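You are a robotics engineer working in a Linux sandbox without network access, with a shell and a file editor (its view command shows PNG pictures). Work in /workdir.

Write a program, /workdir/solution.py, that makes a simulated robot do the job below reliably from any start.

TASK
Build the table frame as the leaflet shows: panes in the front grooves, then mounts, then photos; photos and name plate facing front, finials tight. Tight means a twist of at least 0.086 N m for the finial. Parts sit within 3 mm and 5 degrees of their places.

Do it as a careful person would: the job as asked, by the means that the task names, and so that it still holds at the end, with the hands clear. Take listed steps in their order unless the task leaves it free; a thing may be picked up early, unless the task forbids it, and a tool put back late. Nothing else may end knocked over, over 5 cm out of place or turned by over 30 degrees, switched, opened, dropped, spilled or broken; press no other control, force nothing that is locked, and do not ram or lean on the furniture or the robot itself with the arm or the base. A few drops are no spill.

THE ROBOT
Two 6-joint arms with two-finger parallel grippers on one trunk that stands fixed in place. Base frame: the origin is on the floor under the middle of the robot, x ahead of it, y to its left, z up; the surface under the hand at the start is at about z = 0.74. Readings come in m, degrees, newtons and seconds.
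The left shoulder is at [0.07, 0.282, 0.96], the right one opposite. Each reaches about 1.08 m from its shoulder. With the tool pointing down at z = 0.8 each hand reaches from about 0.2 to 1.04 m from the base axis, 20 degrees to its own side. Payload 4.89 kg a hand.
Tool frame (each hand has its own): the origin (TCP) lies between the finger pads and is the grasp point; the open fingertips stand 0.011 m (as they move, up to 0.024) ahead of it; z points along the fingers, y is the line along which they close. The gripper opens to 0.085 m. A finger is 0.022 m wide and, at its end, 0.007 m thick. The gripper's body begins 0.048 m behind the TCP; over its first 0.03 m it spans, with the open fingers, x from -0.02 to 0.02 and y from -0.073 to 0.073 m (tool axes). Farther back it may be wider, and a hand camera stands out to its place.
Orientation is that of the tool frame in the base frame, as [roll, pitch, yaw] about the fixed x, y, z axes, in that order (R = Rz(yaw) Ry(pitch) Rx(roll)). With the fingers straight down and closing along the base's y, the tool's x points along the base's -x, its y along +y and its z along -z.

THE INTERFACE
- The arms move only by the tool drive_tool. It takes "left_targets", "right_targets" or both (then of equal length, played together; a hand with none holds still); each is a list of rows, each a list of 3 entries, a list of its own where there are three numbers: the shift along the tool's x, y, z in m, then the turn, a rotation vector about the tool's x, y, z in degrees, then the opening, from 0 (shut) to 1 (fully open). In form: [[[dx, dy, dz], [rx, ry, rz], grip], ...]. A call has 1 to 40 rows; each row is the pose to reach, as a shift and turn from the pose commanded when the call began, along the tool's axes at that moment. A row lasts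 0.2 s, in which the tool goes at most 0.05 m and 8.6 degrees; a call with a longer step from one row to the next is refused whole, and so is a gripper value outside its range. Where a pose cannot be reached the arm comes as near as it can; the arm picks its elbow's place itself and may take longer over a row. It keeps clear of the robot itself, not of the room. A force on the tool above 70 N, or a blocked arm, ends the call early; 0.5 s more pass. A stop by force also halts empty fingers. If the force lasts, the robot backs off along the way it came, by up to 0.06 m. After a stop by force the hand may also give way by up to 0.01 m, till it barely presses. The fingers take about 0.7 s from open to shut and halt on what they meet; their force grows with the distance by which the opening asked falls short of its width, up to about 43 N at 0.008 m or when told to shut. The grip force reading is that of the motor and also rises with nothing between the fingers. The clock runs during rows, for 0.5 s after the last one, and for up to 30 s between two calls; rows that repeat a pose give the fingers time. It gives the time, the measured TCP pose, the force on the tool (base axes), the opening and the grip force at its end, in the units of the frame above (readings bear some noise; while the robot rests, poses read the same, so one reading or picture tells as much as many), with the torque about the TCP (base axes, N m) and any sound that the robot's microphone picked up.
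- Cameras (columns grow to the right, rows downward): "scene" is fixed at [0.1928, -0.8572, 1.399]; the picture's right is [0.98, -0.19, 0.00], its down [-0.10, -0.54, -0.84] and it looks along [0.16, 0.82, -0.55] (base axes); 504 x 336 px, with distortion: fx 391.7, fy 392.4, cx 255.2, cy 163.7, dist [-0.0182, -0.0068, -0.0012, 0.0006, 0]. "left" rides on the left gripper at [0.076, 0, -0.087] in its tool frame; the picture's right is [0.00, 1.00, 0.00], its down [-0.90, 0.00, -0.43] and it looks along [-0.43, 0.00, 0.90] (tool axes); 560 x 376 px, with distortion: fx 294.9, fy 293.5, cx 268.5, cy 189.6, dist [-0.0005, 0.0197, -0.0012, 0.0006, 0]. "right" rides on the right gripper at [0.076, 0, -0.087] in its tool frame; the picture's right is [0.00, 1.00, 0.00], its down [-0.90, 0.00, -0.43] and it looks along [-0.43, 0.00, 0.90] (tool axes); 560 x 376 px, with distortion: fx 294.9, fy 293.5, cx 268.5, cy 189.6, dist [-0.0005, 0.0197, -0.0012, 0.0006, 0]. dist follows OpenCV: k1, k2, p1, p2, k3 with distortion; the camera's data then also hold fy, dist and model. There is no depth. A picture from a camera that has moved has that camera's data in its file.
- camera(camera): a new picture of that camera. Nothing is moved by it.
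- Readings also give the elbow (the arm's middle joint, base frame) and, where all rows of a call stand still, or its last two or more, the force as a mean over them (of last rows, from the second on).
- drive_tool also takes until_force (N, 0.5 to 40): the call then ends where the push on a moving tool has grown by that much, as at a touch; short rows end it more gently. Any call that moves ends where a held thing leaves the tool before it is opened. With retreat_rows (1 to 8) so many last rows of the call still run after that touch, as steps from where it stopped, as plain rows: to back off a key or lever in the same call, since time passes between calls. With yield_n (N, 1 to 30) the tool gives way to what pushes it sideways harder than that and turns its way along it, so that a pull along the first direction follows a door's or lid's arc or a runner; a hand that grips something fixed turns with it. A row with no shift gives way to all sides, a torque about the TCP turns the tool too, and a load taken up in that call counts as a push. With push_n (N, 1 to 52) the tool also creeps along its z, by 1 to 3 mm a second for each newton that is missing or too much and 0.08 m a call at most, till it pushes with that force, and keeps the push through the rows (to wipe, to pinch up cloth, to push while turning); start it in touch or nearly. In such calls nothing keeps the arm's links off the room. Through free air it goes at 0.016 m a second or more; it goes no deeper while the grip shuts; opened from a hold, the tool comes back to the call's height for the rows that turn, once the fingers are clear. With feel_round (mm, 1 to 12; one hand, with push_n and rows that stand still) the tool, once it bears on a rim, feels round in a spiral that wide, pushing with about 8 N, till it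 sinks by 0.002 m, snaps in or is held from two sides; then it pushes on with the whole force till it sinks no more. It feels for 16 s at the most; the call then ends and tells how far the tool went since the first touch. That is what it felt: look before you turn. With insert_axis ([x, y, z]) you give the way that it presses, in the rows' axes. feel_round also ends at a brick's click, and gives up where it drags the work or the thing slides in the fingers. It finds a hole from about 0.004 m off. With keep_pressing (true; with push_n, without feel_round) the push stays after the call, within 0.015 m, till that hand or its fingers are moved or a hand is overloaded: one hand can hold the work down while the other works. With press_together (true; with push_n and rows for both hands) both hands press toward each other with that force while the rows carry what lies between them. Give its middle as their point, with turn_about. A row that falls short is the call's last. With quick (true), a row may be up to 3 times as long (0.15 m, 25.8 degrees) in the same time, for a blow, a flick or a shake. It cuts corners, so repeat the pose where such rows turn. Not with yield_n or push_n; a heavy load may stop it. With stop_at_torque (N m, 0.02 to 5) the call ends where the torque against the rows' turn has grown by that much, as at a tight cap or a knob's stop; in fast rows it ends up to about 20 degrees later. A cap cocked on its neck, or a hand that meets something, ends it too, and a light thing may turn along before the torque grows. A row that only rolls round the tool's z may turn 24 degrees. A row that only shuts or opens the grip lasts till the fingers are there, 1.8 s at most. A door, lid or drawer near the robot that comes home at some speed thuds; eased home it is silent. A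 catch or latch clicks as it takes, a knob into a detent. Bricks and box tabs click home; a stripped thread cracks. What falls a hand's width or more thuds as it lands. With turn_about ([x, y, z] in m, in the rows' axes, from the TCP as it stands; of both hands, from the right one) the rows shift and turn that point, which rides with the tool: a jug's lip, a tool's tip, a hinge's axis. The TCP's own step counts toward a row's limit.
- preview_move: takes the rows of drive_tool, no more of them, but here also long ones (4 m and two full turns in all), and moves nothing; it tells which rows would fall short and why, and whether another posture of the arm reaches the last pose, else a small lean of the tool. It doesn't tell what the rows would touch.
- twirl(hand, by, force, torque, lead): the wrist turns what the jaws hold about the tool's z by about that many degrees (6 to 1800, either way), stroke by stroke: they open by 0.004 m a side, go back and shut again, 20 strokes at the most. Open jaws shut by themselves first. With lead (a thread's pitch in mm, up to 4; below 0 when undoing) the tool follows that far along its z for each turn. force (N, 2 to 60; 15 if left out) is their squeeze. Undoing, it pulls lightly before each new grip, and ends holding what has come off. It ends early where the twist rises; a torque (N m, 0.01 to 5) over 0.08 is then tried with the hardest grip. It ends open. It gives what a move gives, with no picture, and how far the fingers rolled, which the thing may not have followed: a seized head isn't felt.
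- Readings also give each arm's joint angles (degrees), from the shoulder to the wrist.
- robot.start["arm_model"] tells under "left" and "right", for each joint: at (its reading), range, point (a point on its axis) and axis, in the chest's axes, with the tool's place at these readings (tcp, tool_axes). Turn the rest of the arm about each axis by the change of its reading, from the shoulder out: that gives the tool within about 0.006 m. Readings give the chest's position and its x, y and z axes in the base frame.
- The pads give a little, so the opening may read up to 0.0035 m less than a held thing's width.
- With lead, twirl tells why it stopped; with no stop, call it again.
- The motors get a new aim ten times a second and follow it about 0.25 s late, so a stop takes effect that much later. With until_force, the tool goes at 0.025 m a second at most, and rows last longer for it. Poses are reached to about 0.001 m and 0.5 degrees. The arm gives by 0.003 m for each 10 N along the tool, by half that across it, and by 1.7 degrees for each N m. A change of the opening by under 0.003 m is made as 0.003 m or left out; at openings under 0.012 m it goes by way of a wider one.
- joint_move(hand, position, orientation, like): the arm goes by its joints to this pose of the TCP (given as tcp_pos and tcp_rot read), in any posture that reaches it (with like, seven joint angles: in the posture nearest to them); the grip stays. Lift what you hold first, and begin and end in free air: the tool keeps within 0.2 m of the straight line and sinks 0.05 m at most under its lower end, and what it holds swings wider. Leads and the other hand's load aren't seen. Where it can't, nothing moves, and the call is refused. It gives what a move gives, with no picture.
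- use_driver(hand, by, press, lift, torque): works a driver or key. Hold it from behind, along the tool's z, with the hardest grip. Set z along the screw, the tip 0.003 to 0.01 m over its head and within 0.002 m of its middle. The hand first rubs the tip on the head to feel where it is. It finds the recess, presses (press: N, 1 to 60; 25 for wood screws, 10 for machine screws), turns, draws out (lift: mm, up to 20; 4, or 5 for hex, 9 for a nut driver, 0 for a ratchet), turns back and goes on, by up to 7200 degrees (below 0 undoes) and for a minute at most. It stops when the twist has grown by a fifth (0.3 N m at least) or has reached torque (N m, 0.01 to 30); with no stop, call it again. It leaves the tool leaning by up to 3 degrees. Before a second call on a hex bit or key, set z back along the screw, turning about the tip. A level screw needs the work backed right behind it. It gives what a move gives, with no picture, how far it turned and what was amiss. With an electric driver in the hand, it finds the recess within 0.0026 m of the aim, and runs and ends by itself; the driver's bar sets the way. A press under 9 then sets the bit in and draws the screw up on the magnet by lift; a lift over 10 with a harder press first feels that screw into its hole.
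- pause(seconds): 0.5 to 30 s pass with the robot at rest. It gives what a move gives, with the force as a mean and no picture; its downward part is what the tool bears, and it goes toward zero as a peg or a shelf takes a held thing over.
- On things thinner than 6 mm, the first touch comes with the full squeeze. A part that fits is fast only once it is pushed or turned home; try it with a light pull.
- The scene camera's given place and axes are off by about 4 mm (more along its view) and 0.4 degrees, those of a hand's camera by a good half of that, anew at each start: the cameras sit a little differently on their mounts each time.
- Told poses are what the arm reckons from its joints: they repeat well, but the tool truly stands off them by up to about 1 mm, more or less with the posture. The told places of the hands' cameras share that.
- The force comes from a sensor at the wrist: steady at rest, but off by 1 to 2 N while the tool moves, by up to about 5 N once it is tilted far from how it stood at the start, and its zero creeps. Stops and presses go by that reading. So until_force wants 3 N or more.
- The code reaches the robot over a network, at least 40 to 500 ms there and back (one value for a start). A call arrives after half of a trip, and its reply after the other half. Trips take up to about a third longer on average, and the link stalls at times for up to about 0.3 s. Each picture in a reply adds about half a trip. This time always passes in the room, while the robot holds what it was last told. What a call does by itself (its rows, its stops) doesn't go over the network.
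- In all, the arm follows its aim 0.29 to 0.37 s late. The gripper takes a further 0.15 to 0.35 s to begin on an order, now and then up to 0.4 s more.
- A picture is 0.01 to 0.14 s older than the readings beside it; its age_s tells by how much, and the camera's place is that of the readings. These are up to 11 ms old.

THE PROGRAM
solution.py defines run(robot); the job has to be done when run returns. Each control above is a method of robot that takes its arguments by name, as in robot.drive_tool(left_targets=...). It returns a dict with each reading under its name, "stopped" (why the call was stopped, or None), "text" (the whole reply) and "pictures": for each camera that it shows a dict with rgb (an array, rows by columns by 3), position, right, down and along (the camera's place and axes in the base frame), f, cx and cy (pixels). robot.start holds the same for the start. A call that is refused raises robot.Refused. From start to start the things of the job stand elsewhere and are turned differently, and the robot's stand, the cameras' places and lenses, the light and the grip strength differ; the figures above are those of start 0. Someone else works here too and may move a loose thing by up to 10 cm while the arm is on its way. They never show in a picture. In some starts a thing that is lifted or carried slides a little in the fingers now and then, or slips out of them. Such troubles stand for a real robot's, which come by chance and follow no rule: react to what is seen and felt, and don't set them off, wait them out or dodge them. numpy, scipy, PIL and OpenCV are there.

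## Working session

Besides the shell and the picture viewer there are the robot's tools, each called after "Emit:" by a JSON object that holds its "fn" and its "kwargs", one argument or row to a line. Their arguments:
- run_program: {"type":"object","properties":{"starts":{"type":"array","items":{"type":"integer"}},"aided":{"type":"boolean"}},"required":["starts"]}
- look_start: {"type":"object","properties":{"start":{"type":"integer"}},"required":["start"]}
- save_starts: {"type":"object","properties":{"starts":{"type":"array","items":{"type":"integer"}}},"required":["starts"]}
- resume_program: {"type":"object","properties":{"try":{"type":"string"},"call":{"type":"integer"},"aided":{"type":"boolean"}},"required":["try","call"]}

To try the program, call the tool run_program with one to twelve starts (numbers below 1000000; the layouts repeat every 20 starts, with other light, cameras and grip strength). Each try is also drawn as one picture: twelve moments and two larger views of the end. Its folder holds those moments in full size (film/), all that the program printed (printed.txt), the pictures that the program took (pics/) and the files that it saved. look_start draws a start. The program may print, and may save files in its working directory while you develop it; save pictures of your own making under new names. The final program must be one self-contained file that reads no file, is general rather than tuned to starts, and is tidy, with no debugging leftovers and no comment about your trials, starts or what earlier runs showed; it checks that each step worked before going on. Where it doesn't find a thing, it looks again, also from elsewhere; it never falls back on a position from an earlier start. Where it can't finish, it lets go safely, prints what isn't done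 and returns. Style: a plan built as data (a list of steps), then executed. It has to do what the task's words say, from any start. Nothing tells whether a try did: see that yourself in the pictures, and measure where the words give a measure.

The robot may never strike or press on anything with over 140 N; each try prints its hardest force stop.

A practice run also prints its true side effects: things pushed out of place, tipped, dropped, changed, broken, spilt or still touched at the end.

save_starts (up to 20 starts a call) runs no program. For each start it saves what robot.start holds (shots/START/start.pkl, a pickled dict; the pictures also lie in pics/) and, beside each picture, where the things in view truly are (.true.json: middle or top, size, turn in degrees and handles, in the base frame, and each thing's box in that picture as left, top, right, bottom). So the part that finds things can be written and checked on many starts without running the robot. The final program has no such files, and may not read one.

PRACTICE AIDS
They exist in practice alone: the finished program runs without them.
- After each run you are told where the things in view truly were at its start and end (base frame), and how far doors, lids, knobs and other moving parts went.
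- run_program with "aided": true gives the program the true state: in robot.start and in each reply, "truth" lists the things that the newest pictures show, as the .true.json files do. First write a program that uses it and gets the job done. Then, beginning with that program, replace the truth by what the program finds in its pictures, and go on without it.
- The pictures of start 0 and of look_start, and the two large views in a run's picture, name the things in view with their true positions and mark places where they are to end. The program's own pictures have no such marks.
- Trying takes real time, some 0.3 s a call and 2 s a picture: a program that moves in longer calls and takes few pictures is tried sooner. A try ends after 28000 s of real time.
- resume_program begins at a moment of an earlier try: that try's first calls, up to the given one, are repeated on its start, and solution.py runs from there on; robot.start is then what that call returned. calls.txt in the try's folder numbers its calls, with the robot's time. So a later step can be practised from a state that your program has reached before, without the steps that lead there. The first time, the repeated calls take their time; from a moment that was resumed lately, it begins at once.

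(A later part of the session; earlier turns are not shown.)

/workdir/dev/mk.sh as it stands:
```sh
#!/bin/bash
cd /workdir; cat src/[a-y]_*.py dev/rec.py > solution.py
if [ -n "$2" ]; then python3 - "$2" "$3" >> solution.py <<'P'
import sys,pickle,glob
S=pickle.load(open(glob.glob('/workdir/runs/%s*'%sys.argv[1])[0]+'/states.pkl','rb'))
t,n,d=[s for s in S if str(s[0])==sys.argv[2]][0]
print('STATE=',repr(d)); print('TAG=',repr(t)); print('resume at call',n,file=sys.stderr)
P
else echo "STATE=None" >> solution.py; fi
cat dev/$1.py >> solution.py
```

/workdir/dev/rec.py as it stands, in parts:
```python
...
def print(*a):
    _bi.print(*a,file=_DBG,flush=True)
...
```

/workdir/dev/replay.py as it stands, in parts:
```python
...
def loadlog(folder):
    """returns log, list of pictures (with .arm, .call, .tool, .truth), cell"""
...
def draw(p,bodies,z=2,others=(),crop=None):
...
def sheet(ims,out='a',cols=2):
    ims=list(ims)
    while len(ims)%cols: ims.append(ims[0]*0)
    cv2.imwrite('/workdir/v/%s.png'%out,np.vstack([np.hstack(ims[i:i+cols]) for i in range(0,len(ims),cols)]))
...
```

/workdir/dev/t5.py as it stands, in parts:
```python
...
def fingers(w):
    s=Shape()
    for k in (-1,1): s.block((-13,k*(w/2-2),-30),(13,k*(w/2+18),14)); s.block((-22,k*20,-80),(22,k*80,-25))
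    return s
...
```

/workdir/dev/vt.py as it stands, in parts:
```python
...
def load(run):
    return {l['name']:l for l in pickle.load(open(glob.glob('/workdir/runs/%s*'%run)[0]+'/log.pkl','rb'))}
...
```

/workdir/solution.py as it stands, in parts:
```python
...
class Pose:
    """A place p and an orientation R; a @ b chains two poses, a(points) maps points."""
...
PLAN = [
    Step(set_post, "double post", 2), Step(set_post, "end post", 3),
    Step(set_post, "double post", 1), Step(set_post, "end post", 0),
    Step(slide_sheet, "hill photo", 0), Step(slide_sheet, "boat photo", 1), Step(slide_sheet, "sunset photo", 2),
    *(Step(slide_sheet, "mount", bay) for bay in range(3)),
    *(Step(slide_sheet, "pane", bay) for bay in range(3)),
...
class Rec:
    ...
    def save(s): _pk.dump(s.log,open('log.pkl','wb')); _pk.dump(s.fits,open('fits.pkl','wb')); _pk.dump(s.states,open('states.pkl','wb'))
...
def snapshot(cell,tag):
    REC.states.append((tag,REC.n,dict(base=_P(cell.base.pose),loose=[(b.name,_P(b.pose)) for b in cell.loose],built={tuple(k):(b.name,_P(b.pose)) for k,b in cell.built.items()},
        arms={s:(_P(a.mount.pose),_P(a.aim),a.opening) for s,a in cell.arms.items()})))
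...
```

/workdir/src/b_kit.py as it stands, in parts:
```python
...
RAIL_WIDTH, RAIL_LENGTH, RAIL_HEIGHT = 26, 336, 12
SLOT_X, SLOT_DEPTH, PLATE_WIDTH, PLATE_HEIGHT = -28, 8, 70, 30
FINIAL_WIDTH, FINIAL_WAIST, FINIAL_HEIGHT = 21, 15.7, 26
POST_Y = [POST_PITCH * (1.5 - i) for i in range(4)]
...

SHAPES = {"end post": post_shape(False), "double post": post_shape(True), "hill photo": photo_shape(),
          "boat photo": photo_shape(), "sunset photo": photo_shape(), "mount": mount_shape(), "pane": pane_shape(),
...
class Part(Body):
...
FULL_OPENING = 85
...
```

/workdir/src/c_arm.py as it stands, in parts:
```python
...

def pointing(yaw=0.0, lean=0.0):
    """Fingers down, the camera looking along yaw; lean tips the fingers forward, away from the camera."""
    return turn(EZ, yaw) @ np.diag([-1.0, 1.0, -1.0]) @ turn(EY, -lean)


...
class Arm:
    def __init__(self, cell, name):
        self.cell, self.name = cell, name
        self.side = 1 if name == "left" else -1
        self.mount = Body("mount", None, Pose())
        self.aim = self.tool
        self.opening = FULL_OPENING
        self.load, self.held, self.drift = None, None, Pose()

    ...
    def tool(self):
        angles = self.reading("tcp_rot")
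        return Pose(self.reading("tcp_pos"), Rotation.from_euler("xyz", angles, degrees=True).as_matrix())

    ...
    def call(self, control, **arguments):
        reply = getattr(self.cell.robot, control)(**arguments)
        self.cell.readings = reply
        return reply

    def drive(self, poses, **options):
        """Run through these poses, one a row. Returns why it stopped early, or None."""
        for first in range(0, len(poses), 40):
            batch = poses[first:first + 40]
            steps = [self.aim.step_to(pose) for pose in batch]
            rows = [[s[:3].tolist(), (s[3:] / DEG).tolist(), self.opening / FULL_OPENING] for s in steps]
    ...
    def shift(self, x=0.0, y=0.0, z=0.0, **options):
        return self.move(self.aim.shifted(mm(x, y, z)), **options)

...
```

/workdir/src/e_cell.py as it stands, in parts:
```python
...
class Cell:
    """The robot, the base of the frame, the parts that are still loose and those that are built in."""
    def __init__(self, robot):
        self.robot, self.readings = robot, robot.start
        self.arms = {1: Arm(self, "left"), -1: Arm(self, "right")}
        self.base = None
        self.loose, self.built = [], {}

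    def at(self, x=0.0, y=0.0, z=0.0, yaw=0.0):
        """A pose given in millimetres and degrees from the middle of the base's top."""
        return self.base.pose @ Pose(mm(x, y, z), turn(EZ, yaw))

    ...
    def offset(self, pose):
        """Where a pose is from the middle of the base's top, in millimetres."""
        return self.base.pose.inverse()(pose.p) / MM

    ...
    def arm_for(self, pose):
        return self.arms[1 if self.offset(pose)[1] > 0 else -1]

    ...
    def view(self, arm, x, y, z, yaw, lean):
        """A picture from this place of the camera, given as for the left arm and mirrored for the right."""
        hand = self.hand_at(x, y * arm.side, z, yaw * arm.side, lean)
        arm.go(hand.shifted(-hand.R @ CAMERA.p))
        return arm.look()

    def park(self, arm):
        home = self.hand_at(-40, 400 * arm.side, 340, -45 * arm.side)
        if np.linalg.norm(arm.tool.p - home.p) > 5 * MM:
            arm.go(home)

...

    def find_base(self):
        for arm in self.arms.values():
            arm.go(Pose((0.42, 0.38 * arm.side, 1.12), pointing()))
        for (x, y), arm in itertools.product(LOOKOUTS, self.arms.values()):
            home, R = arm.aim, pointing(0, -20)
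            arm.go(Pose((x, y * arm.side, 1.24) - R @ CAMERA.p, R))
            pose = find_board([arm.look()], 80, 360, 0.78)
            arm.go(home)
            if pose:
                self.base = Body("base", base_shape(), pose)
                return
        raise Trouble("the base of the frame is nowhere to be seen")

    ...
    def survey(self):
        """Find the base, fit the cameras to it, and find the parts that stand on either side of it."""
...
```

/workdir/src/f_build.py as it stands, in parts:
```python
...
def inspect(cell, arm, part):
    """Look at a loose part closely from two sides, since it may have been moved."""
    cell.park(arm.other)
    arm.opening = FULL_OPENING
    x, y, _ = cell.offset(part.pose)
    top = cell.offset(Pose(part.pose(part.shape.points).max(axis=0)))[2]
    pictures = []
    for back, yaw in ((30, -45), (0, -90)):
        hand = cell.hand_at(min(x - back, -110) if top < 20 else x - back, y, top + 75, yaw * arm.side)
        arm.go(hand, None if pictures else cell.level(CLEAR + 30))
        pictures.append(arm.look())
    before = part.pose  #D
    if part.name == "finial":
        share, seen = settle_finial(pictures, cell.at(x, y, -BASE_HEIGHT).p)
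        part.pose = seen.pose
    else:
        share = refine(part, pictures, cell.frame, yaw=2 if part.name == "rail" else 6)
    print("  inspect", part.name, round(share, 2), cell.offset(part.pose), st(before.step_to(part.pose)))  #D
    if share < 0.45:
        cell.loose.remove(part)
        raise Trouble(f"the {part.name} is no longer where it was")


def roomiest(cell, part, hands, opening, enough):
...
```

```bash
cd /workdir && c(){ sed 's/  */ /g; s/\[ /[/g' | cut -c1-${1:-200}; }; sed -n '/^14 finial/,/^16 finial/p' runs/011_start7/dbg.txt | c 460;  sed -n '/^18 name/,$p' runs/011_start7/dbg.txt | grep -v '#' | c 200
```

```text
14 finial 1
 inspect finial 0.77 [-168.55 64. -19.47] [-0.25 0.02 -0.1 -1.39 0. -0. ]
 room 0 0.9934837867185964
 take finial 20.5 [0.29 0.39 -0.33 0.08 -0.2 0.18] [-1.4 0.2 0. ] 42.6
 room 6 4.9548448586884914
 stand 64.79996471071519 [-0.22 -0. 22.66 151.98 -0. 96.45] [-115. 30.42 -4.45]
 #420 drive l t=889 [347.3 -19.8 786.5] [-179.7, -64.8, -89.9] F [1.6, 0.4, -0.1] T [0.06, 0.13, -0.2] w 0.0205 42.6 the left forearm leant on something, up to 79 N | hardest press of base, trunk or arm so far: 78 N | stops so far: 1 | stopped in row 4 (left hand): the arm was blocked (forearm on something outside); the commanded pose is now the measured one
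 stood [-114.33 9.9 -4.9 ] [1.6 0.4 -0.1]
 inspect finial 0.64 [-114.4 10.08 -14.26] [-0.06 0.17 -9.36 0. 0. 0. ]
 room 0 6
 take finial 20.1 [-0.26 0.01 0.31 -0.1 -0.2 0.3 ] [0.4 0.7 -0.2] 42.2
 watch 0.66 [0.18 -0.35 -0.17 0.26 0.01 -0. ] 20.1
 steady 4 False [0.43 0.48 0.04 0.25 0.01 0.06]
 #443 drive l t=938 [462.6 1.1 958.1] [-179.9, 0.2, 90.1] F [0.5, 0.2, 0.6] T [-0.04, 0.11, -0.05] w 0.0201 42.7 hardest press of base, trunk or arm so far: 78 N | stops so far: 1 | stopped in row 6 (left hand): the force on the tool changed by as much as was asked; the commanded pose now lies on the row's line, as far along as the tool got
 on stud [0.54 0.48 5.54 0.25 0.01 0.06]
 #444 twirl l t=1000 [462.4 1.1 956.5] [-179.9, 0.2, 90.5] F [0.4, 0.5, -0.5] T [-0.08, 0.09, -0.07] w 0.0296 0.0 hardest press of base, trunk or arm so far: 78 N | stops so far: 1 | fingers rolled: 900.0 | strokes: 7
 twirl [0.34 0.48 3.94 0.25 0.01 0.46] None
 #445 twirl l t=1063 [461.7 1.1 955.3] [-178.9, -0.1, 90.0] F [0.8, 0.4, -0.4] T [-0.1, 0.11, -0.05] w 0.03 0.1 hardest press of base, trunk or arm so far: 78 N | stops so far: 1 | fingers rolled: 900.0 | strokes: 7
 twirl [-0.62 0.56 2.74 0.55 1.01 -0.04] None
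 #446 twirl l t=1100 [462.2 0.6 954.5] [-180.0, -1.2, 170.7] F [0.4, 0.5, 0.0] T [-0.06, 0.06, -0.08] w 0.0308 0.1 hardest press of base, trunk or arm so far: 78 N | stops so far: 1 | fingers rolled: 320.0 | strokes: 5 | stopped: the twist at the wrist rose to the torque asked for
 twirl [-0.26 0.3 1.94 1.29 1.11 80.66] the twist at the wrist rose to the torque asked for
 confirm finial 0.75 [-1.03 -0.29 0.8 0.05 -0.02 -0.1 ] 452 1109.9
15 finial 0
 inspect finial 0.7 [-155.85 186.36 -20.07] [1.1 0.17 0.22 0.35 0. -0. ]
 room 0 5
 take finial 20.5 [0.09 0.63 0.1 0.36 0.2 0.13] [1.1 0.4 0.4] 42.8
 room 0 7.233073763798799
 stand 65.2002670256481 [-0.17 -0. 22.23 151.64 0. 96.98] [-115. 120.11 -4.82]
 stood [-114.71 99.92 -12.87] [1.3 0.1 0.5]
 inspect finial 0.69 [-114.93 100.16 -14.27] [-0.23 0.24 -1.4 0. 0. 0. ]
 room 0 6
 take finial 20.1 [-0.34 -0.24 0.2 -0.1 -0.3 0.4 ] [0.7 0.3 -0.2] 43.2
 watch 0.69 [0.12 -0.85 0.01 4.37 -0.02 -0. ] 20.1
 steady 0 False [-0.1 0.05 0.19 0.19 0.1 -0. ]
 #484 drive l t=1192 [461.8 103.6 958.1] [-179.8, 4.4, 90.0] F [0.1, 0.5, 0.8] T [-0.06, 0.06, -0.05] w 0.0201 42.8 hardest press of base, trunk or arm so far: 78 N | stops so far: 1 | stopped in row 6 (left hand): the force on the tool changed by as much as was asked; the commanded pose now lies on the row's line, as far along as the tool got
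 on stud [0.07 0.18 5.79 0.29 0.2 -0.01]
 #485 twirl l t=1254 [462.1 104. 956.7] [-179.2, 4.7, 90.3] F [1.0, 0.6, -0.6] T [-0.11, 0.18, -0.06] w 0.0296 0.0 hardest press of base, trunk or arm so far: 78 N | stops so far: 1 | fingers rolled: 900.0 | strokes: 6
 twirl [0.22 0.5 4.4 -0.01 0.8 0.24] None
 #486 twirl l t=1318 [462.2 105.4 953.9] [-178.5, 4.7, 90.4] F [0.8, 0.7, -0.6] T [-0.15, 0.11, -0.07] w 0.0296 0.0 hardest press of base, trunk or arm so far: 78 N | stops so far: 1 | fingers rolled: 900.0 | strokes: 6
 twirl [0.14 1.9 1.6 -0.02 1.5 0.28] None
 #487 twirl l t=1354 [463. 105.2 953.4] [-176.3, -1.7, -175.3] F [0.3, 0.8, -0.5] T [-0.14, 0.05, -0.06] w 0.03 0.1 hardest press of base, trunk or arm so far: 78 N | stops so far: 1 | fingers rolled: 309.0 | strokes: 4 | stopped: the twist at the wrist rose to the torque asked for
 twirl [1.26 2.52 1.03 1.83 8.07 94.47] the twist at the wrist rose to the torque asked for
 confirm finial 0.59 [-0.63 0.57 0.09 -0.02 0.14 0.07] 493 1364.3
16 finial 2
18 name plate 0
 inspect name plate 0.8 [-163.06 -0.5 -29.63] [-0.19 -0.65 0.27 0. -0. -0.07]
 take name plate 69.9 [0.69 0.12 -0.42 0.34 0.1 -0.14] [-0.4 -0.5 -0.5] 43.2
 watch 0.95 [0.47 0.05 0.09 0.25 -0.63 -0.15] 69.9
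 steady 0 False [0.15 0.23 0.46 0.17 -0.04 -0.17]
 probe (0, 0) False [0.15 0.41 2.56 0.17 -0.04 -0.17] [-0.7 0. -1.1]
 lower [0.41 -0.05 -0.82 -0.11 -0.14 -0.17] [-0.4 -0.2 -0.4]
 confirm name plate 0.58 [-0.07 -0.34 0.47 -0.11 0.17 -0.05] 570 1818.5
```

```bash
cd /workdir && ls runs/011_start9/film runs/011_start4/film | head -40; python3 - <<'E'
import pickle,numpy as np,cv2,glob
d=pickle.load(open('/workdir/shots/0/start.pkl','rb'))
m=d['arm_model']
for k,v in m['left'].items():
    if k=='joints':
        for j in v: print(j)
    else: print(k,v)
print([k for k in m], list(d))
log=pickle.load(open('/workdir/runs/011_start7/log.pkl','rb'))
for i in (419,420,461,462,463): 
    o=log[i][2]; print(i,log[i][0],o.get('left_tcp_pos'),o.get('left_tcp_rot'),o.get('left_joint angles'),o.get('left_elbow'))
a=cv2.imread('/workdir/runs/011_start9/film.png'); b=cv2.imread('/workdir/runs/011_start4/film.png')
cv2.imwrite('/workdir/v/a.png',np.vstack([a[600:],b[600:]]))
E
```

```text
runs/011_start4/film:
00_0s.png
01_26s.png
02_64s.png
03_104s.png
04_155s.png
05_194s.png
06_279s.png
07_353s.png
08_489s.png
09_602s.png
10_783s.png
11_853s.png

runs/011_start9/film:
00_0s.png
01_26s.png
02_45s.png
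03_81s.png
04_106s.png
05_137s.png
06_164s.png
07_206s.png
08_262s.png
09_330s.png
10_392s.png
11_479s.png
at [-4.03, 13.62, 0.0, 93.44, 107.14, 89.95, -4.06]
range [[-170.0, 170.0], [-95.0, 112.0], [0.0, 0.0], [2.0, 164.0], [-66.0, 273.0], [-170.0, 170.0], [-175.0, 175.0]]
point [[0.06, 0.42, 0.0], [0.0697, 0.2823, 0.0], [0.0697, 0.2823, 0.0], [0.1603, 0.4201, 0.413], [0.5341, 0.4464, 0.298], [0.5431, 0.3197, 0.298], [0.643, 0.3267, 0.1981]]
axis [[0.0, 0.0, -1.0], [-0.0703, 0.9975, 0.0], [0.0, 0.0, 0.0], [-0.0703, 0.9975, 0.0], [0.0703, -0.9975, 0.0], [0.9975, 0.0703, 0.0013], [-0.0013, 0.0008, 1.0]]
slides [False, False, False, False, False, False, False]
tcp [0.6431, 0.3266, 0.0561]
tool_axes [[-1.0, 0.0004, -0.0013], [0.0004, 1.0, -0.0008], [0.0013, -0.0008, -1.0]]
['left', 'right'] ['stopped', 'text', 'clock', 'left_tcp_pos', 'left_tcp_rot', 'left_ft_force', 'left_ft_torque', 'left_gripper_width', 'left_grip_force', 'left_joint angles', 'left_elbow', 'right_tcp_pos', 'right_tcp_rot', 'right_ft_force', 'right_ft_torque', 'right_gripper_width', 'right_grip_force', 'right_joint angles', 'right_elbow', 'chest position', 'chest axes', 'pictures', 'arm_model']
419 drive_tool [0.3465, -0.02, 0.7866] [179.7, -64.8, -89.5] [15.9, 52.0, 0.0, 140.6, 223.0, 29.5, 124.2] [0.38, 0.3212, 1.2209]
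420 drive_tool [0.3473, -0.0198, 0.7865] [-179.7, -64.8, -89.9] [15.9, 52.1, 0.0, 140.5, 223.4, 29.7, 124.3] [0.381, 0.321, 1.2209]
461 drive_tool [0.3108, 0.1281, 0.7816] [-179.7, 24.8, -55.3] [34.7, 20.1, 0.0, 124.2, 121.0, 98.8, 161.1] [0.1759, 0.331, 1.359]
462 drive_tool [0.3106, 0.1282, 0.8515] [-179.7, 24.8, -55.3] [34.7, 11.7, 0.0, 120.9, 109.3, 98.7, 161.1] [0.1268, 0.3651, 1.376]
463 drive_tool [0.3467, 0.0704, 0.8865] [179.8, -65.2, -89.6] [-0.8, 13.5, 0.0, 153.9, 165.9, 24.9, 88.5] [0.1591, 0.4138, 1.3727]
```

View /workdir/v/a.png

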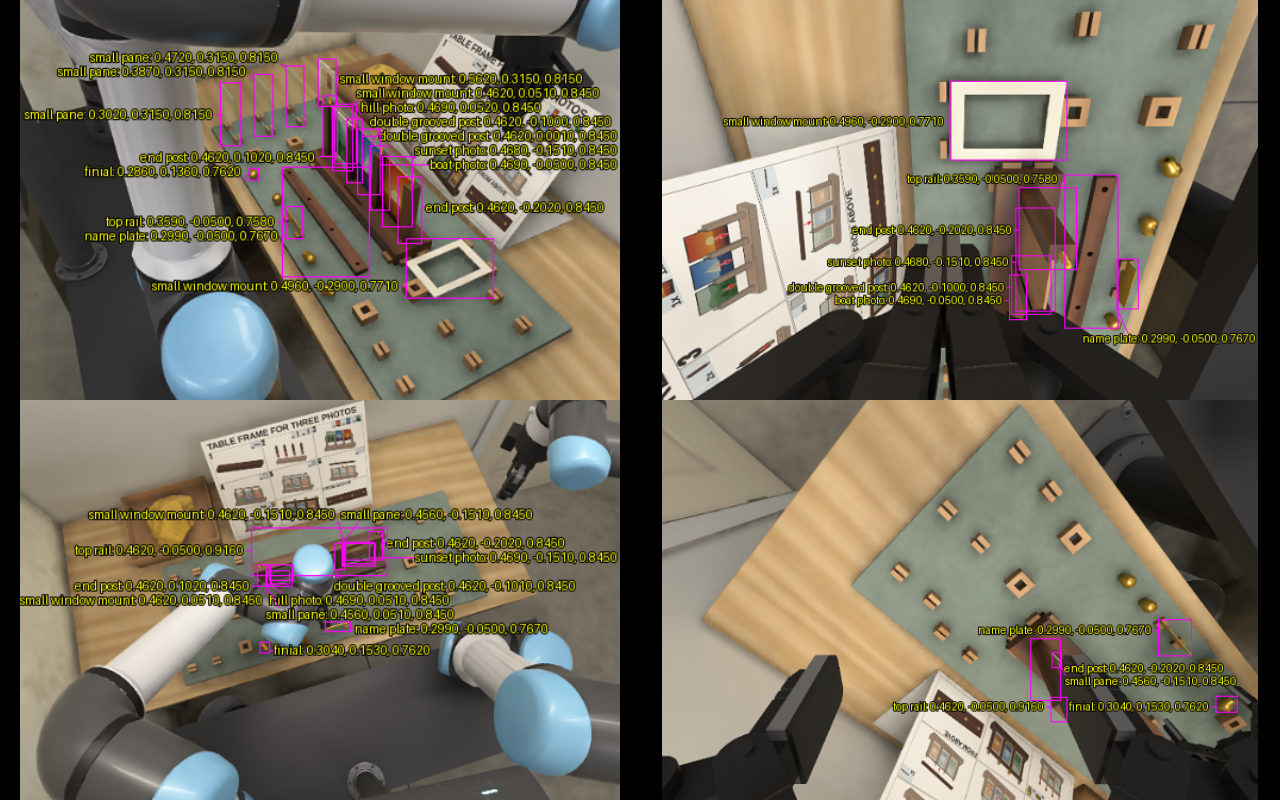

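```bash
cd /workdir && python3 - <<'E'
import re,glob,numpy as np
for s in (0,4,5,7,9):
    out=[];name=''
    for l in open(f'runs/011_start{s}/dbg.txt'):
        if re.match(r'\d+ ',l): name=l.split()[0]+l.split()[1][:4]
        m=re.match(r'\s+watch (\S+) \[(.*)\]',l)
        if m:
            v=np.array(m[2].split(),float)
            if abs(v[2])>1.8 or np.abs(v[3:]).max()>1 or np.abs(v[:2]).max()>1.2: out.append((name,m[1],v.round(1).tolist()))
    print(s,out)
    print('  grip',[l.split()[-1] for l in open(f'runs/011_start{s}/dbg.txt') if ' take ' in l][:12])
E
sed -n '255,262p' runs/011_start9/calls.txt | cut -c1-200; sed -n '146,151p' runs/011_start5/calls.txt | cut -c1-200; grep -E "leant|left the" runs/011_start5/dbg.txt | sed 's/  */ /g' | cut -c1-250;  grep -E "twirl \[|confirm (fin|name)|stood" runs/011_start5/dbg.txt | sed 's/  */ /g' | cut -c1-150 | grep -v None
```

```text
0 [('3end', '0.84', [0.4, -0.8, -2.6, -0.3, -0.2, 0.0]), ('11pane', '0.69', [0.0, -3.2, -5.6, -1.1, -0.1, -0.2])]
  grip ['42.8', '42.9', '43.2', '42.9', '37.7', '37.7', '37.5', '36.5', '36.4', '36.8', '37.2', '37.4']
4 [('8moun', '0.69', [-0.0, 0.2, -5.2, -0.1, 0.0, 0.1]), ('12pane', '0.79', [-0.2, -0.6, -5.0, -0.1, -0.0, 0.1])]
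  grip ['26.5', '26.8', '26.9', '26.9', '22.2', '22.2', '22.1', '21.5', '21.4', '20.9', '20.7', '21.1']
5 [('4hill', '0.37', [-0.0, 19.2, 2.6, 5.0, -0.0, -0.0]), ('9moun', '0.81', [0.2, -0.5, -6.7, -0.2, -0.0, -0.1])]
  grip ['32.4', '32.4', '32.7', '32.7', '27.7', '28.6', '27.7', '26.8', '26.7', '27.2', '27.3', '26.8']
7 [('15fini', '0.69', [0.1, -0.8, 0.0, 4.4, -0.0, -0.0])]
  grip ['42.4', '43.1', '42.8', '42.5', '37.8', '37.7', '37.3', '36.6', '36.6', '36.7', '37.1', '36.6']
9 []
  grip ['32.7', '33.1', '32.8', '32.9', '27.7', '27.8', '27.4', '28.0', '27.0']
255 468.9 s camera
256 471.0 s drive_tool
257 473.9 s drive_tool
258 475.6 s drive_tool
259 477.3 s drive_tool
260 478.6 s drive_tool
146 272.4 s drive_tool
147 275.4 s drive_tool
148 277.1 s drive_tool
149 278.6 s drive_tool
150 283.2 s drive_tool
151 283.2 s camera
 #149 drive r t=279 [ 416.9 -422. 910. ] [-179.7, -0.3, -90.4] F [-0.6, 0.6, -1.1] T [-0.09, -0.06, 0.0] w 0.0 26.2 stopped in row 5 (right hand): the held thing left the tool; the commanded pose is now the measured one
 twirl [-1.5 2.4 4.38 -1.37 0.74 72.19] the twist at the wrist rose to the torque asked for
 confirm finial 0.73 [-0.17 -0.06 -0.02 0.23 0.26 -0.02] 429 975.3
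 stood [-115.24 99.58 -13.25] [0.2 5.2 1.1]
 twirl [ 0.6 0.44 2.33 -0.75 1.46 81.25] the twist at the wrist rose to the torque asked for
 confirm finial 0.8 [ 0.03 0.13 -0.01 0.12 0.11 0.16] 471 1224.3
 twirl [ -0.24 0.96 2.62 -0.16 -0.18 -102.62] the twist at the wrist rose to the torque asked for
 confirm finial 0.83 [-0.25 0.26 0.28 -0.09 0.26 0.06] 496 1421.5
 twirl [ -0.07 -0.26 1.53 0.82 0.31 -72.24] the twist at the wrist rose to the torque asked for
 confirm finial 0.86 [-0.54 -0.02 0.04 -0.11 0.02 0.06] 522 1627.7
 confirm name plate 0.71 [ 0.16 -0.51 0.05 -0.05 0.16 0.31] 546 1668.5
```

```bash
cd /workdir && python3 - <<'E'
p='src/c_arm.py'; s=open(p).read()
s=s.replace('''def pointing(''','''class Slipped(Trouble):
    """The load has left the fingers."""


def pointing(''')
s=s.replace('''        self.load, self.held, self.drift = None, None, Pose()''','''        self.load, self.held, self.drift, self.least_width = None, None, Pose(), 0.0''')
s=s.replace('''        self.cell.readings = reply
        return reply
''','''        self.cell.readings = reply
        if self.load and self.opening == 0 and self.width < self.least_width:
            self.aim = self.tool
            part, self.load.pose, self.load = self.load, self.load_pose, None
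            self.cell.fallen.append(part)
            raise Slipped(f"the {part.name} slipped out of the fingers")
        return reply
''')
open(p,'w').write(s)
p='src/e_cell.py'; s=open(p).read()
s=s.replace("self.loose, self.built = [], {}","self.loose, self.fallen, self.built = [], [], {}")
s=s.replace('''    def find_base(self):''','''    def views_about(self, pose):
        """Pictures from all round a place."""
        arm = self.arm_for(pose)
        self.park(arm.other)
        arm.opening = FULL_OPENING
        x, y, _ = self.offset(pose)
        x, y = np.clip(x, -100, 60), y * arm.side
        return [self.view(arm, x + dx, y + dy, 345, yaw, lean) for dx, dy, yaw, lean in ROUND_VIEWS]

    def find_base(self):''')
s=s.replace('''CLEAR = ''','''ROUND_VIEWS = [(0, 0, 0, -22), (-130, -100, 20, -8), (-130, 100, -30, -8), (10, 150, -90, -5), (90, 60, -90, -18),
               (70, -90, -70, -28)]
CLEAR = ''',1)
open(p,'w').write(s)
p='src/f_build.py'; s=open(p).read()
s=s.replace('''    cell.loose.remove(part)


def carry''','''    arm.least_width = arm.width / 2
    cell.loose.remove(part)


def carry''')
open(p,'w').write(s)
p='src/b_kit.py'; s=open(p).read()
s=s.replace("= -28, 8, 70, 30","= -28, 9, 70, 30")
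open(p,'w').write(s)
E
cat > dev/drop.py <<'E'
_call=Arm.call
FUSE=[None]
def _call2(self,control,**kw):
    key=self.name+'_targets'
    if FUSE[0] is not None and self.load and self.opening==0 and key in kw:
        rows=kw[key]
        if FUSE[0]<len(rows):
            k=int(FUSE[0]); FUSE[0]=None
            rows=[r if i<k else [r[0],r[1],min(1,(self.width+7)/85)] for i,r in enumerate(rows[:k+4])]
            rows+=[rows[-1]]*2
            self.cell.readings=self.cell.robot.drive_tool(**{key:rows})
            print('  DROP',self.load.name,self.cell.offset(self.load_pose))
            self.aim=self.tool; part,self.load.pose,self.load=self.load,self.load_pose,None
            self.cell.fallen.append(part); raise Slipped('dropped')
        FUSE[0]-=len(rows)
    return _call(self,control,**kw)
Arm.call=_call2
E
cat dev/drop.py > dev/e8.py; cat >> dev/e8.py <<'E'
def run(robot):
    r=Rec(robot); cell=Cell(r); rng=np.random.default_rng(int(robot.start['pictures']['left']['f']*100))
    mode=rng.random()
    posts=robot.start['pictures']['left']['f']
    try:
        cell.survey(); snapshot(cell,'survey')
        for i,step in enumerate(PLAN):
            if step.kind=='finial' and step.place in(0,3): continue
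            if i>3 or MODE=='posts': FUSE[0]=rng.integers(2,24 if i<14 else 20)
            if MODE=='posts' and 3<i<13: continue
            if MODE=='posts' and i==13:
                for k in range(4): cell.built['double post',k]=Part('double post',cell.at(0,POST_Y[k]))
            if MODE=='sheets' and i>12: break
            print(i,step.kind,step.place,FUSE)
            try: cell.built[step.kind,step.place]=step.action(cell,step.kind,step.place)
            except Trouble as e:
                print('  trouble',e); FUSE[0]=None
                for a in cell.arms.values():
                    a.load=None; a.opening=85
                    if a.tool.p[2]<1.0: a.aim=a.tool; a.opening=min(85,a.width+10); a.shift(z=(1.02-a.tool.p[2])*1000)
                if cell.fallen:
                    part=cell.fallen.pop(); n=r.n; ps=cell.views_about(part.pose); print('  VIEWS',repr(part.name),[p.call for p in ps])
            snapshot(cell,i)
    finally: r.save()
E
dev/mk.sh e8; echo "MODE='sheets'" >> solution.py
```

```text
(no output)
```

Emit:
{"fn": "run_program", "kwargs": {
  "starts": [2,3,6,8],
  "aided": true
}}

```text
start 2: the program crashed; ended at 382 s after 185 calls; force stops 0; side effects: none; picture: runs/012_start2/film.png
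truly, at the start (base frame, m): end post middle [0.317, 0.15, 0.835], turned -90.0 degrees; double grooved post middle [0.417, 0.15, 0.835], turned -90.0 degrees; double grooved post middle [0.417, -0.35, 0.835], turned -90.0 degrees; end post middle [0.317, -0.35, 0.835], turned -90.0 degrees; small pane middle [0.302, 0.265, 0.815], turned -90.0 degrees; small window mount middle [0.562, 0.265, 0.815], turned -90.0 degrees; hill photo middle [0.417, -0.472, 0.815], turned -90.0 degrees; small pane middle [0.387, 0.265, 0.815], turned -90.0 degrees; small window mount middle [0.562, 0.145, 0.815], turned -90.0 degrees; boat photo middle [0.532, -0.458, 0.815], turned -90.0 degrees; small pane middle [0.472, 0.265, 0.815], turned -90.0 degrees; small window mount middle [0.562, -0.34, 0.815], turned -90.0 degrees; sunset photo middle [0.302, -0.458, 0.815], turned -90.0 degrees; top rail middle [0.359, -0.1, 0.758], turned -90.0 degrees; name plate middle [0.299, -0.1, 0.767], turned -90.0 degrees; finial middle [0.299, 0.04, 0.765], turned -90.0 degrees
truly, at the end (base frame, m): end post middle [0.462, 0.052, 0.845], turned -90.0 degrees; double grooved post middle [0.417, 0.15, 0.835], turned -89.0 degrees; double grooved post middle [0.462, -0.15, 0.845], turned -90.0 degrees; end post middle [0.462, -0.252, 0.845], turned 89.0 degrees; small pane middle [0.302, 0.265, 0.815], turned -90.0 degrees; small window mount middle [0.562, 0.265, 0.815], turned -90.0 degrees; hill photo middle [0.417, -0.473, 0.815], turned -90.0 degrees; small pane middle [0.387, 0.265, 0.815], turned -90.0 degrees; small window mount middle [0.562, 0.145, 0.815], turned -90.0 degrees; boat photo middle [0.469, -0.2, 0.845], turned -90.0 degrees; small pane middle [0.472, 0.265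, 0.815], turned -90.0 degrees; small window mount middle [0.562, -0.34, 0.815], turned -90.0 degrees; sunset photo middle [0.302, -0.458, 0.815], turned -90.0 degrees; top rail middle [0.359, -0.1, 0.758], turned -90.0 degrees; name plate middle [0.299, -0.1, 0.767], turned -90.0 degrees; finial middle [0.299, 0.04, 0.765], turned -90.0 degrees
Traceback (most recent call last):
  File "solution.py", line 1369, in run
    try: cell.built[step.kind,step.place]=step.action(cell,step.kind,step.place)
                                          ~~~~~~~~~~~^^^^^^^^^^^^^^^^^^^^^^^^^^^
  File "solution.py", line 1151, in slide_sheet
    left, right = post_tops(cell)[bay:bay + 2]
    ^^^^^^^^^^^
ValueError: not enough values to unpack (expected 2, got 1)

start 3: the program crashed; ended at 676 s after 317 calls; force stops 0; side effects: none; picture: runs/012_start3/film.png
truly, at the start (base frame, m): end post middle [0.317, 0.2, 0.835], turned -90.0 degrees; double grooved post middle [0.417, 0.2, 0.835], turned -90.0 degrees; double grooved post middle [0.417, -0.3, 0.835], turned -90.0 degrees; end post middle [0.317, -0.3, 0.835], turned -90.0 degrees; small pane middle [0.302, 0.315, 0.815], turned -90.0 degrees; small window mount middle [0.562, 0.315, 0.815], turned -90.0 degrees; hill photo middle [0.417, -0.422, 0.815], turned -90.0 degrees; small pane middle [0.387, 0.315, 0.815], turned -90.0 degrees; small window mount middle [0.562, 0.195, 0.815], turned -90.0 degrees; boat photo middle [0.532, -0.408, 0.815], turned -90.0 degrees; small pane middle [0.472, 0.315, 0.815], turned -90.0 degrees; small window mount middle [0.562, -0.29, 0.815], turned -90.0 degrees; sunset photo middle [0.302, -0.408, 0.815], turned -90.0 degrees; top rail middle [0.359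, -0.05, 0.758], turned -90.0 degrees; name plate middle [0.299, -0.05, 0.767], turned -90.0 degrees; finial middle [0.299, 0.09, 0.765], turned -90.0 degrees
truly, at the end (base frame, m): end post middle [0.462, 0.102, 0.845], turned -90.0 degrees; double grooved post middle [0.462, 0.002, 0.845], turned -89.0 degrees; double grooved post middle [0.462, -0.103, 0.845], turned -89.0 degrees; end post middle [0.462, -0.203, 0.845], turned 90.0 degrees; small pane middle [0.302, 0.315, 0.815], turned -90.0 degrees; small window mount middle [0.489, 0.253, 0.767], turned -91.0 degrees; hill photo middle [0.479, -0.427, 0.771], turned -90.0 degrees; small pane middle [0.456, -0.041, 0.937], turned -89.0 degrees; small window mount middle [0.479, 0.085, 0.845], turned -90.0 degrees; boat photo middle [0.469, -0.049, 0.846], turned -90.0 degrees; small pane middle [0.456, 0.053, 0.846], turned -90.0 degrees; small window mount middle [0.56, -0.29, 0.816], turned -90.0 degrees; sunset photo middle [0.469, -0.153, 0.846], turned -90.0 degrees; top rail middle [0.359, -0.05, 0.758], turned -90.0 degrees; name plate middle [0.299, -0.05, 0.767], turned -90.0 degrees; finial middle [0.299, 0.09, 0.765], turned -90.0 degrees
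tep.place)
                                          ~~~~~~~~~~~^^^^^^^^^^^^^^^^^^^^^^^^^^^
  File "solution.py", line 1161, in slide_sheet
    feel_in(cell, arm, seat, Fitting(POST_HEIGHT + STUD + 12, POST_HEIGHT, SHEET_WIDTH / 2, (0.45, 0.6)))
    ~~~~~~~^^^^^^^^^^^^^^^^^^^^^^^^^^^^^^^^^^^^^^^^^^^^^^^^^^^^^^^^^^^^^^^^^^^^^^^^^^^^^^^^^^^^^^^^^^^^^^
  File "solution.py", line 1078, in feel_in
    carry(cell, arm, seat @ Pose(mm(0, 0, fitting.above)))
    ~~~~~^^^^^^^^^^^^^^^^^^^^^^^^^^^^^^^^^^^^^^^^^^^^^^^^^
  File "solution.py", line 1028, in carry
    arm.go(arm.hand_for(pose), arm.tool.p[2] + cell.level(clear) - lowest)
    ~~~~~~^^^^^^^^^^^^^^^^^^^^^^^^^^^^^^^^^^^^^^^^^^^^^^^^^^^^^^^^^^^^^^^^
  File "solution.py", line 621, in go
    stopped = self.move(*ways, *([raised[1]] if top - target.p[2] > 2 * MM else []), target)
  File "solution.py", line 597, in move
    return self.drive(poses + [last] * rest, **options)
           ~~~~~~~~~~^^^^^^^^^^^^^^^^^^^^^^^^^^^^^^^^^^
  File "solution.py", line 582, in drive
    stopped = self.call("drive_tool", **{f"{self.name}_targets": rows}, **options)["stopped"]
              ~~~~~~~~~^^^^^^^^^^^^^^^^^^^^^^^^^^^^^^^^^^^^^^^^^^^^^^^^^^^^^^^^^^^
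  File "solution.py", line 1351, in _call2
    self.cell.fallen.append(part); raise Slipped('dropped')
                                   ^^^^^^^^^^^^^^^^^^^^^^^^
<run_path>.Slipped: dropped

During handling of the above exception, another exception occurred:

Traceback (most recent call last):
  File "solution.py", line 1376, in run
    part=cell.fallen.pop(); n=r.n; ps=cell.views_about(part.pose); print('  VIEWS',repr(part.name),[p.call for p in ps])
                                      ~~~~~~~~~~~~~~~~^^^^^^^^^^^
  File "solution.py", line 907, in views_about
    return [self.view(arm, x + dx, y + dy, 345, yaw, lean) for dx, dy, yaw, lean in ROUND_VIEWS]
            ~~~~~~~~~^^^^^^^^^^^^^^^^^^^^^^^^^^^^^^^^^^^^^
  File "solution.py", line 883, in view
    arm.go(hand.shifted(-hand.R @ CAMERA.p))
    ~~~~~~^^^^^^^^^^^^^^^^^^^^^^^^^^^^^^^^^^
  File "solution.py", line 624, in go
    raise Trouble(f"the {self.name} arm did not get where it was sent ({stopped or 'it fell short'})")
<run_path>.Trouble: the left arm did not get where it was sent (it fell short)

start 6: the program crashed; ended at 373 s after 182 calls; force stops 0; side effects: none; picture: runs/012_start6/film.png
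truly, at the start (base frame, m): end post middle [0.317, 0.2, 0.835], turned -90.0 degrees; double grooved post middle [0.417, 0.2, 0.835], turned -90.0 degrees; double grooved post middle [0.417, -0.3, 0.835], turned -90.0 degrees; end post middle [0.317, -0.3, 0.835], turned -90.0 degrees; small pane middle [0.302, 0.315, 0.815], turned -90.0 degrees; small window mount middle [0.562, 0.315, 0.815], turned -90.0 degrees; hill photo middle [0.417, -0.422, 0.815], turned -90.0 degrees; small pane middle [0.387, 0.315, 0.815], turned -90.0 degrees; small window mount middle [0.562, 0.195, 0.815], turned -90.0 degrees; boat photo middle [0.532, -0.408, 0.815], turned -90.0 degrees; small pane middle [0.472, 0.315, 0.815], turned -90.0 degrees; small window mount middle [0.562, -0.29, 0.815], turned -90.0 degrees; sunset photo middle [0.302, -0.408, 0.815], turned -90.0 degrees; top rail middle [0.359, -0.05, 0.758], turned -90.0 degrees; name plate middle [0.299, -0.05, 0.767], turned -90.0 degrees; finial middle [0.299, 0.09, 0.765], turned -90.0 degrees
truly, at the end (base frame, m): end post middle [0.462, 0.102, 0.845], turned -90.0 degrees; double grooved post middle [0.461, 0.001, 0.845], turned -91.0 degrees; double grooved post middle [0.462, -0.101, 0.846], turned -93.0 degrees; end post middle [0.462, -0.202, 0.845], turned 90.0 degrees; small pane middle [0.302, 0.315, 0.815], turned -90.0 degrees; small window mount middle [0.562, 0.315, 0.815], turned -90.0 degrees; hill photo middle [0.479, -0.422, 0.771], turned -90.0 degrees; small pane middle [0.387, 0.315, 0.815], turned -90.0 degrees; small window mount middle [0.562, 0.195, 0.815], turned -90.0 degrees; boat photo middle [0.469, -0.051, 0.845], turned -89.0 degrees; small pane middle [0.472, 0.315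, 0.815], turned -90.0 degrees; small window mount middle [0.562, -0.29, 0.815], turned -90.0 degrees; sunset photo middle [0.302, -0.408, 0.815], turned -90.0 degrees; top rail middle [0.359, -0.05, 0.758], turned -90.0 degrees; name plate middle [0.299, -0.05, 0.767], turned -90.0 degrees; finial middle [0.299, 0.09, 0.765], turned -90.0 degrees
tep.place)
                                          ~~~~~~~~~~~^^^^^^^^^^^^^^^^^^^^^^^^^^^
  File "solution.py", line 1161, in slide_sheet
    feel_in(cell, arm, seat, Fitting(POST_HEIGHT + STUD + 12, POST_HEIGHT, SHEET_WIDTH / 2, (0.45, 0.6)))
    ~~~~~~~^^^^^^^^^^^^^^^^^^^^^^^^^^^^^^^^^^^^^^^^^^^^^^^^^^^^^^^^^^^^^^^^^^^^^^^^^^^^^^^^^^^^^^^^^^^^^^
  File "solution.py", line 1078, in feel_in
    carry(cell, arm, seat @ Pose(mm(0, 0, fitting.above)))
    ~~~~~^^^^^^^^^^^^^^^^^^^^^^^^^^^^^^^^^^^^^^^^^^^^^^^^^
  File "solution.py", line 1028, in carry
    arm.go(arm.hand_for(pose), arm.tool.p[2] + cell.level(clear) - lowest)
    ~~~~~~^^^^^^^^^^^^^^^^^^^^^^^^^^^^^^^^^^^^^^^^^^^^^^^^^^^^^^^^^^^^^^^^
  File "solution.py", line 621, in go
    stopped = self.move(*ways, *([raised[1]] if top - target.p[2] > 2 * MM else []), target)
  File "solution.py", line 597, in move
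    return self.drive(poses + [last] * rest, **options)
           ~~~~~~~~~~^^^^^^^^^^^^^^^^^^^^^^^^^^^^^^^^^^
  File "solution.py", line 582, in drive
    stopped = self.call("drive_tool", **{f"{self.name}_targets": rows}, **options)["stopped"]
              ~~~~~~~~~^^^^^^^^^^^^^^^^^^^^^^^^^^^^^^^^^^^^^^^^^^^^^^^^^^^^^^^^^^^
  File "solution.py", line 1351, in _call2
    self.cell.fallen.append(part); raise Slipped('dropped')
                                   ^^^^^^^^^^^^^^^^^^^^^^^^
<run_path>.Slipped: dropped

During handling of the above exception, another exception occurred:

Traceback (most recent call last):
  File "solution.py", line 1376, in run
    part=cell.fallen.pop(); n=r.n; ps=cell.views_about(part.pose); print('  VIEWS',repr(part.name),[p.call for p in ps])
                                      ~~~~~~~~~~~~~~~~^^^^^^^^^^^
  File "solution.py", line 907, in views_about
    return [self.view(arm, x + dx, y + dy, 345, yaw, lean) for dx, dy, yaw, lean in ROUND_VIEWS]
            ~~~~~~~~~^^^^^^^^^^^^^^^^^^^^^^^^^^^^^^^^^^^^^
  File "solution.py", line 883, in view
    arm.go(hand.shifted(-hand.R @ CAMERA.p))
    ~~~~~~^^^^^^^^^^^^^^^^^^^^^^^^^^^^^^^^^^
  File "solution.py", line 624, in go
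    raise Trouble(f"the {self.name} arm did not get where it was sent ({stopped or 'it fell short'})")
<run_path>.Trouble: the left arm did not get where it was sent (it fell short)

start 8: the program crashed; ended at 344 s after 189 calls; force stops 0; side effects: none; picture: runs/012_start8/film.png
truly, at the start (base frame, m): end post middle [0.317, 0.2, 0.835], turned -90.0 degrees; double grooved post middle [0.417, 0.2, 0.835], turned -90.0 degrees; double grooved post middle [0.417, -0.3, 0.835], turned -90.0 degrees; end post middle [0.317, -0.3, 0.835], turned -90.0 degrees; small pane middle [0.302, 0.315, 0.815], turned -90.0 degrees; small window mount middle [0.562, 0.315, 0.815], turned -90.0 degrees; hill photo middle [0.417, -0.422, 0.815], turned -90.0 degrees; small pane middle [0.387, 0.315, 0.815], turned -90.0 degrees; small window mount middle [0.562, 0.195, 0.815], turned -90.0 degrees; boat photo middle [0.532, -0.408, 0.815], turned -90.0 degrees; small pane middle [0.472, 0.315, 0.815], turned -90.0 degrees; small window mount middle [0.562, -0.29, 0.815], turned -90.0 degrees; sunset photo middle [0.302, -0.408, 0.815], turned -90.0 degrees; top rail middle [0.342, 0.001, 0.758], turned -92.0 degrees; name plate middle [0.299, -0.05, 0.767], turned -90.0 degrees; finial middle [0.299, 0.09, 0.765], turned -90.0 degrees
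truly, at the end (base frame, m): end post middle [0.462, 0.102, 0.845], turned -90.0 degrees; double grooved post middle [0.462, 0.001, 0.845], turned -90.0 degrees; double grooved post middle [0.462, -0.101, 0.845], turned -90.0 degrees; end post middle [0.462, -0.202, 0.845], turned 90.0 degrees; small pane middle [0.302, 0.315, 0.815], turned -90.0 degrees; small window mount middle [0.562, 0.315, 0.815], turned -90.0 degrees; hill photo middle [0.417, -0.422, 0.815], turned -90.0 degrees; small pane middle [0.387, 0.315, 0.815], turned -90.0 degrees; small window mount middle [0.562, 0.195, 0.815], turned -90.0 degrees; boat photo middle [0.478, 0.005, 0.826], turned 178.0 degrees; small pane middle [0.472, 0.315, 0.815], turned -90.0 degrees; small window mount middle [0.562, -0.29, 0.815], turned -90.0 degrees; sunset photo middle [0.302, -0.408, 0.815], turned -90.0 degrees; top rail middle [0.342, 0.001, 0.758], turned -92.0 degrees; name plate middle [0.299, -0.05, 0.767], turned -90.0 degrees; finial middle [0.299, 0.09, 0.765], turned -90.0 degrees
tep.place)
                                          ~~~~~~~~~~~^^^^^^^^^^^^^^^^^^^^^^^^^^^
  File "solution.py", line 1161, in slide_sheet
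    feel_in(cell, arm, seat, Fitting(POST_HEIGHT + STUD + 12, POST_HEIGHT, SHEET_WIDTH / 2, (0.45, 0.6)))
    ~~~~~~~^^^^^^^^^^^^^^^^^^^^^^^^^^^^^^^^^^^^^^^^^^^^^^^^^^^^^^^^^^^^^^^^^^^^^^^^^^^^^^^^^^^^^^^^^^^^^^
  File "solution.py", line 1078, in feel_in
    carry(cell, arm, seat @ Pose(mm(0, 0, fitting.above)))
    ~~~~~^^^^^^^^^^^^^^^^^^^^^^^^^^^^^^^^^^^^^^^^^^^^^^^^^
  File "solution.py", line 1028, in carry
    arm.go(arm.hand_for(pose), arm.tool.p[2] + cell.level(clear) - lowest)
    ~~~~~~^^^^^^^^^^^^^^^^^^^^^^^^^^^^^^^^^^^^^^^^^^^^^^^^^^^^^^^^^^^^^^^^
  File "solution.py", line 621, in go
    stopped = self.move(*ways, *([raised[1]] if top - target.p[2] > 2 * MM else []), target)
  File "solution.py", line 597, in move
    return self.drive(poses + [last] * rest, **options)
           ~~~~~~~~~~^^^^^^^^^^^^^^^^^^^^^^^^^^^^^^^^^^
  File "solution.py", line 582, in drive
    stopped = self.call("drive_tool", **{f"{self.name}_targets": rows}, **options)["stopped"]
              ~~~~~~~~~^^^^^^^^^^^^^^^^^^^^^^^^^^^^^^^^^^^^^^^^^^^^^^^^^^^^^^^^^^^
  File "solution.py", line 1351, in _call2
    self.cell.fallen.append(part); raise Slipped('dropped')
                                   ^^^^^^^^^^^^^^^^^^^^^^^^
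<run_path>.Slipped: dropped

During handling of the above exception, another exception occurred:

Traceback (most recent call last):
  File "solution.py", line 1376, in run
    part=cell.fallen.pop(); n=r.n; ps=cell.views_about(part.pose); print('  VIEWS',repr(part.name),[p.call for p in ps])
                                      ~~~~~~~~~~~~~~~~^^^^^^^^^^^
  File "solution.py", line 907, in views_about
    return [self.view(arm, x + dx, y + dy, 345, yaw, lean) for dx, dy, yaw, lean in ROUND_VIEWS]
            ~~~~~~~~~^^^^^^^^^^^^^^^^^^^^^^^^^^^^^^^^^^^^^
  File "solution.py", line 883, in view
    arm.go(hand.shifted(-hand.R @ CAMERA.p))
    ~~~~~~^^^^^^^^^^^^^^^^^^^^^^^^^^^^^^^^^^
  File "solution.py", line 624, in go
    raise Trouble(f"the {self.name} arm did not get where it was sent ({stopped or 'it fell short'})")
<run_path>.Trouble: the left arm did not get where it was sent (it fell short)
```

```bash
cd /workdir; grep -hE "DROP|trouble|left the|leant" runs/012_start*/dbg.txt | grep -v "trouble dropped" | sed 's/  */ /g' | cut -c1-150; dev/mk.sh e8; echo "MODE='posts'" >> solution.py
```

```text
 #99 drive l t=219 [416.8 149.2 932.4] [179.7, 0.1, 89.9] F [-0.5, -0.1, -1.5] T [0.04, -0.06, 0.01] w 0.0056 37.3 stopped in row 5 (left hand): the h
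 trouble the double post slipped out of the fingers
 DROP hill photo [ -36.69 -294.63 181.08]
 DROP boat photo [ 5.97 -100.89 143.71]
 DROP hill photo [ -39.81 -331.58 181.4 ]
 DROP boat photo [ 6.85 -0.32 158.29]
 DROP sunset photo [ 6.6 -100.61 157.85]
 DROP mount [ -0.5 101.32 158.5 ]
 DROP mount [ 100.33 -240.03 -0.36]
 DROP mount [ 66.67 209.59 181.91]
 DROP pane [ -6.77 101.39 157.52]
 DROP pane [ -6.93 0.32 157.6 ]
 DROP hill photo [ -40.88 -332.54 180.93]
 DROP boat photo [ 6.56 0.16 158.52]
 DROP hill photo [ -36.84 -293.21 181.12]
 DROP boat photo [ 5.76 0.44 157.92]
```

```bash
cd /workdir/dev && python3 - <<'E'
from replay import *
for s in (3,6,8):
    log=pickle.load(open('/workdir/runs/012_start%d/log.pkl'%s,'rb')); o=log[-1][2]
    print(o['left_tcp_pos'],o['left_tcp_rot'],o['left_joint angles'],o['right_tcp_pos'],[l for l in o['text'].split('\n') if not l.startswith(('left_','right_','chest','clock','truth'))])
ims=[]
for s in (3,6,8):
    log,pics,cell=loadlog('012_start%d'%s); byc={p.call:p for p in pics}
    for l in open('/workdir/runs/012_start%d/dbg.txt'%s):
        if 'VIEWS' in l:
            c=eval(l[l.index('['):]); ims.append(draw(byc[c[1]],[],1))
    ims.append(draw(pics[-2],[],1))
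print(len(ims)); sheet(ims,cols=3)
E
```

```text
[0.5336, -0.1595, 1.0205] [179.7, -27.5, 109.2] [44.4, 65.7, 0.0, 3.1, 43.8, 102.1, -23.8] [0.4218, -0.4497, 1.1215] ['left hand out of reach, approached as far as the arm can: row 4 (row 4: joint 3 at its end (1 is at the shoulder); short by 0.005 m and 1.0 degrees)', "left joints allow a turn about the tool's z of: [150.0, -190.0]"]
[0.5476, -0.1526, 1.0198] [-179.9, -26.9, 108.1] [43.3, 64.4, 0.0, 5.7, 46.2, 102.4, -25.9] [0.4225, -0.4507, 1.1214] ['left hand out of reach, approached as far as the arm can: row 4 (row 4: joint 3 at its end (1 is at the shoulder); short by 0.012 m and 2.0 degrees)', "left joints allow a turn about the tool's z of: [140.0, -200.0]"]
[0.5469, -0.1528, 1.0199] [-179.7, -27.0, 108.1] [43.3, 66.1, 0.0, 2.2, 44.1, 102.3, -25.8] [0.4222, -0.4506, 1.1219] ['left hand out of reach, approached as far as the arm can: row 4 (row 4: joint 3 at its end (1 is at the shoulder); short by 0.012 m and 2.0 degrees)', "left joints allow a turn about the tool's z of: [140.0, -200.0]"]
12
```

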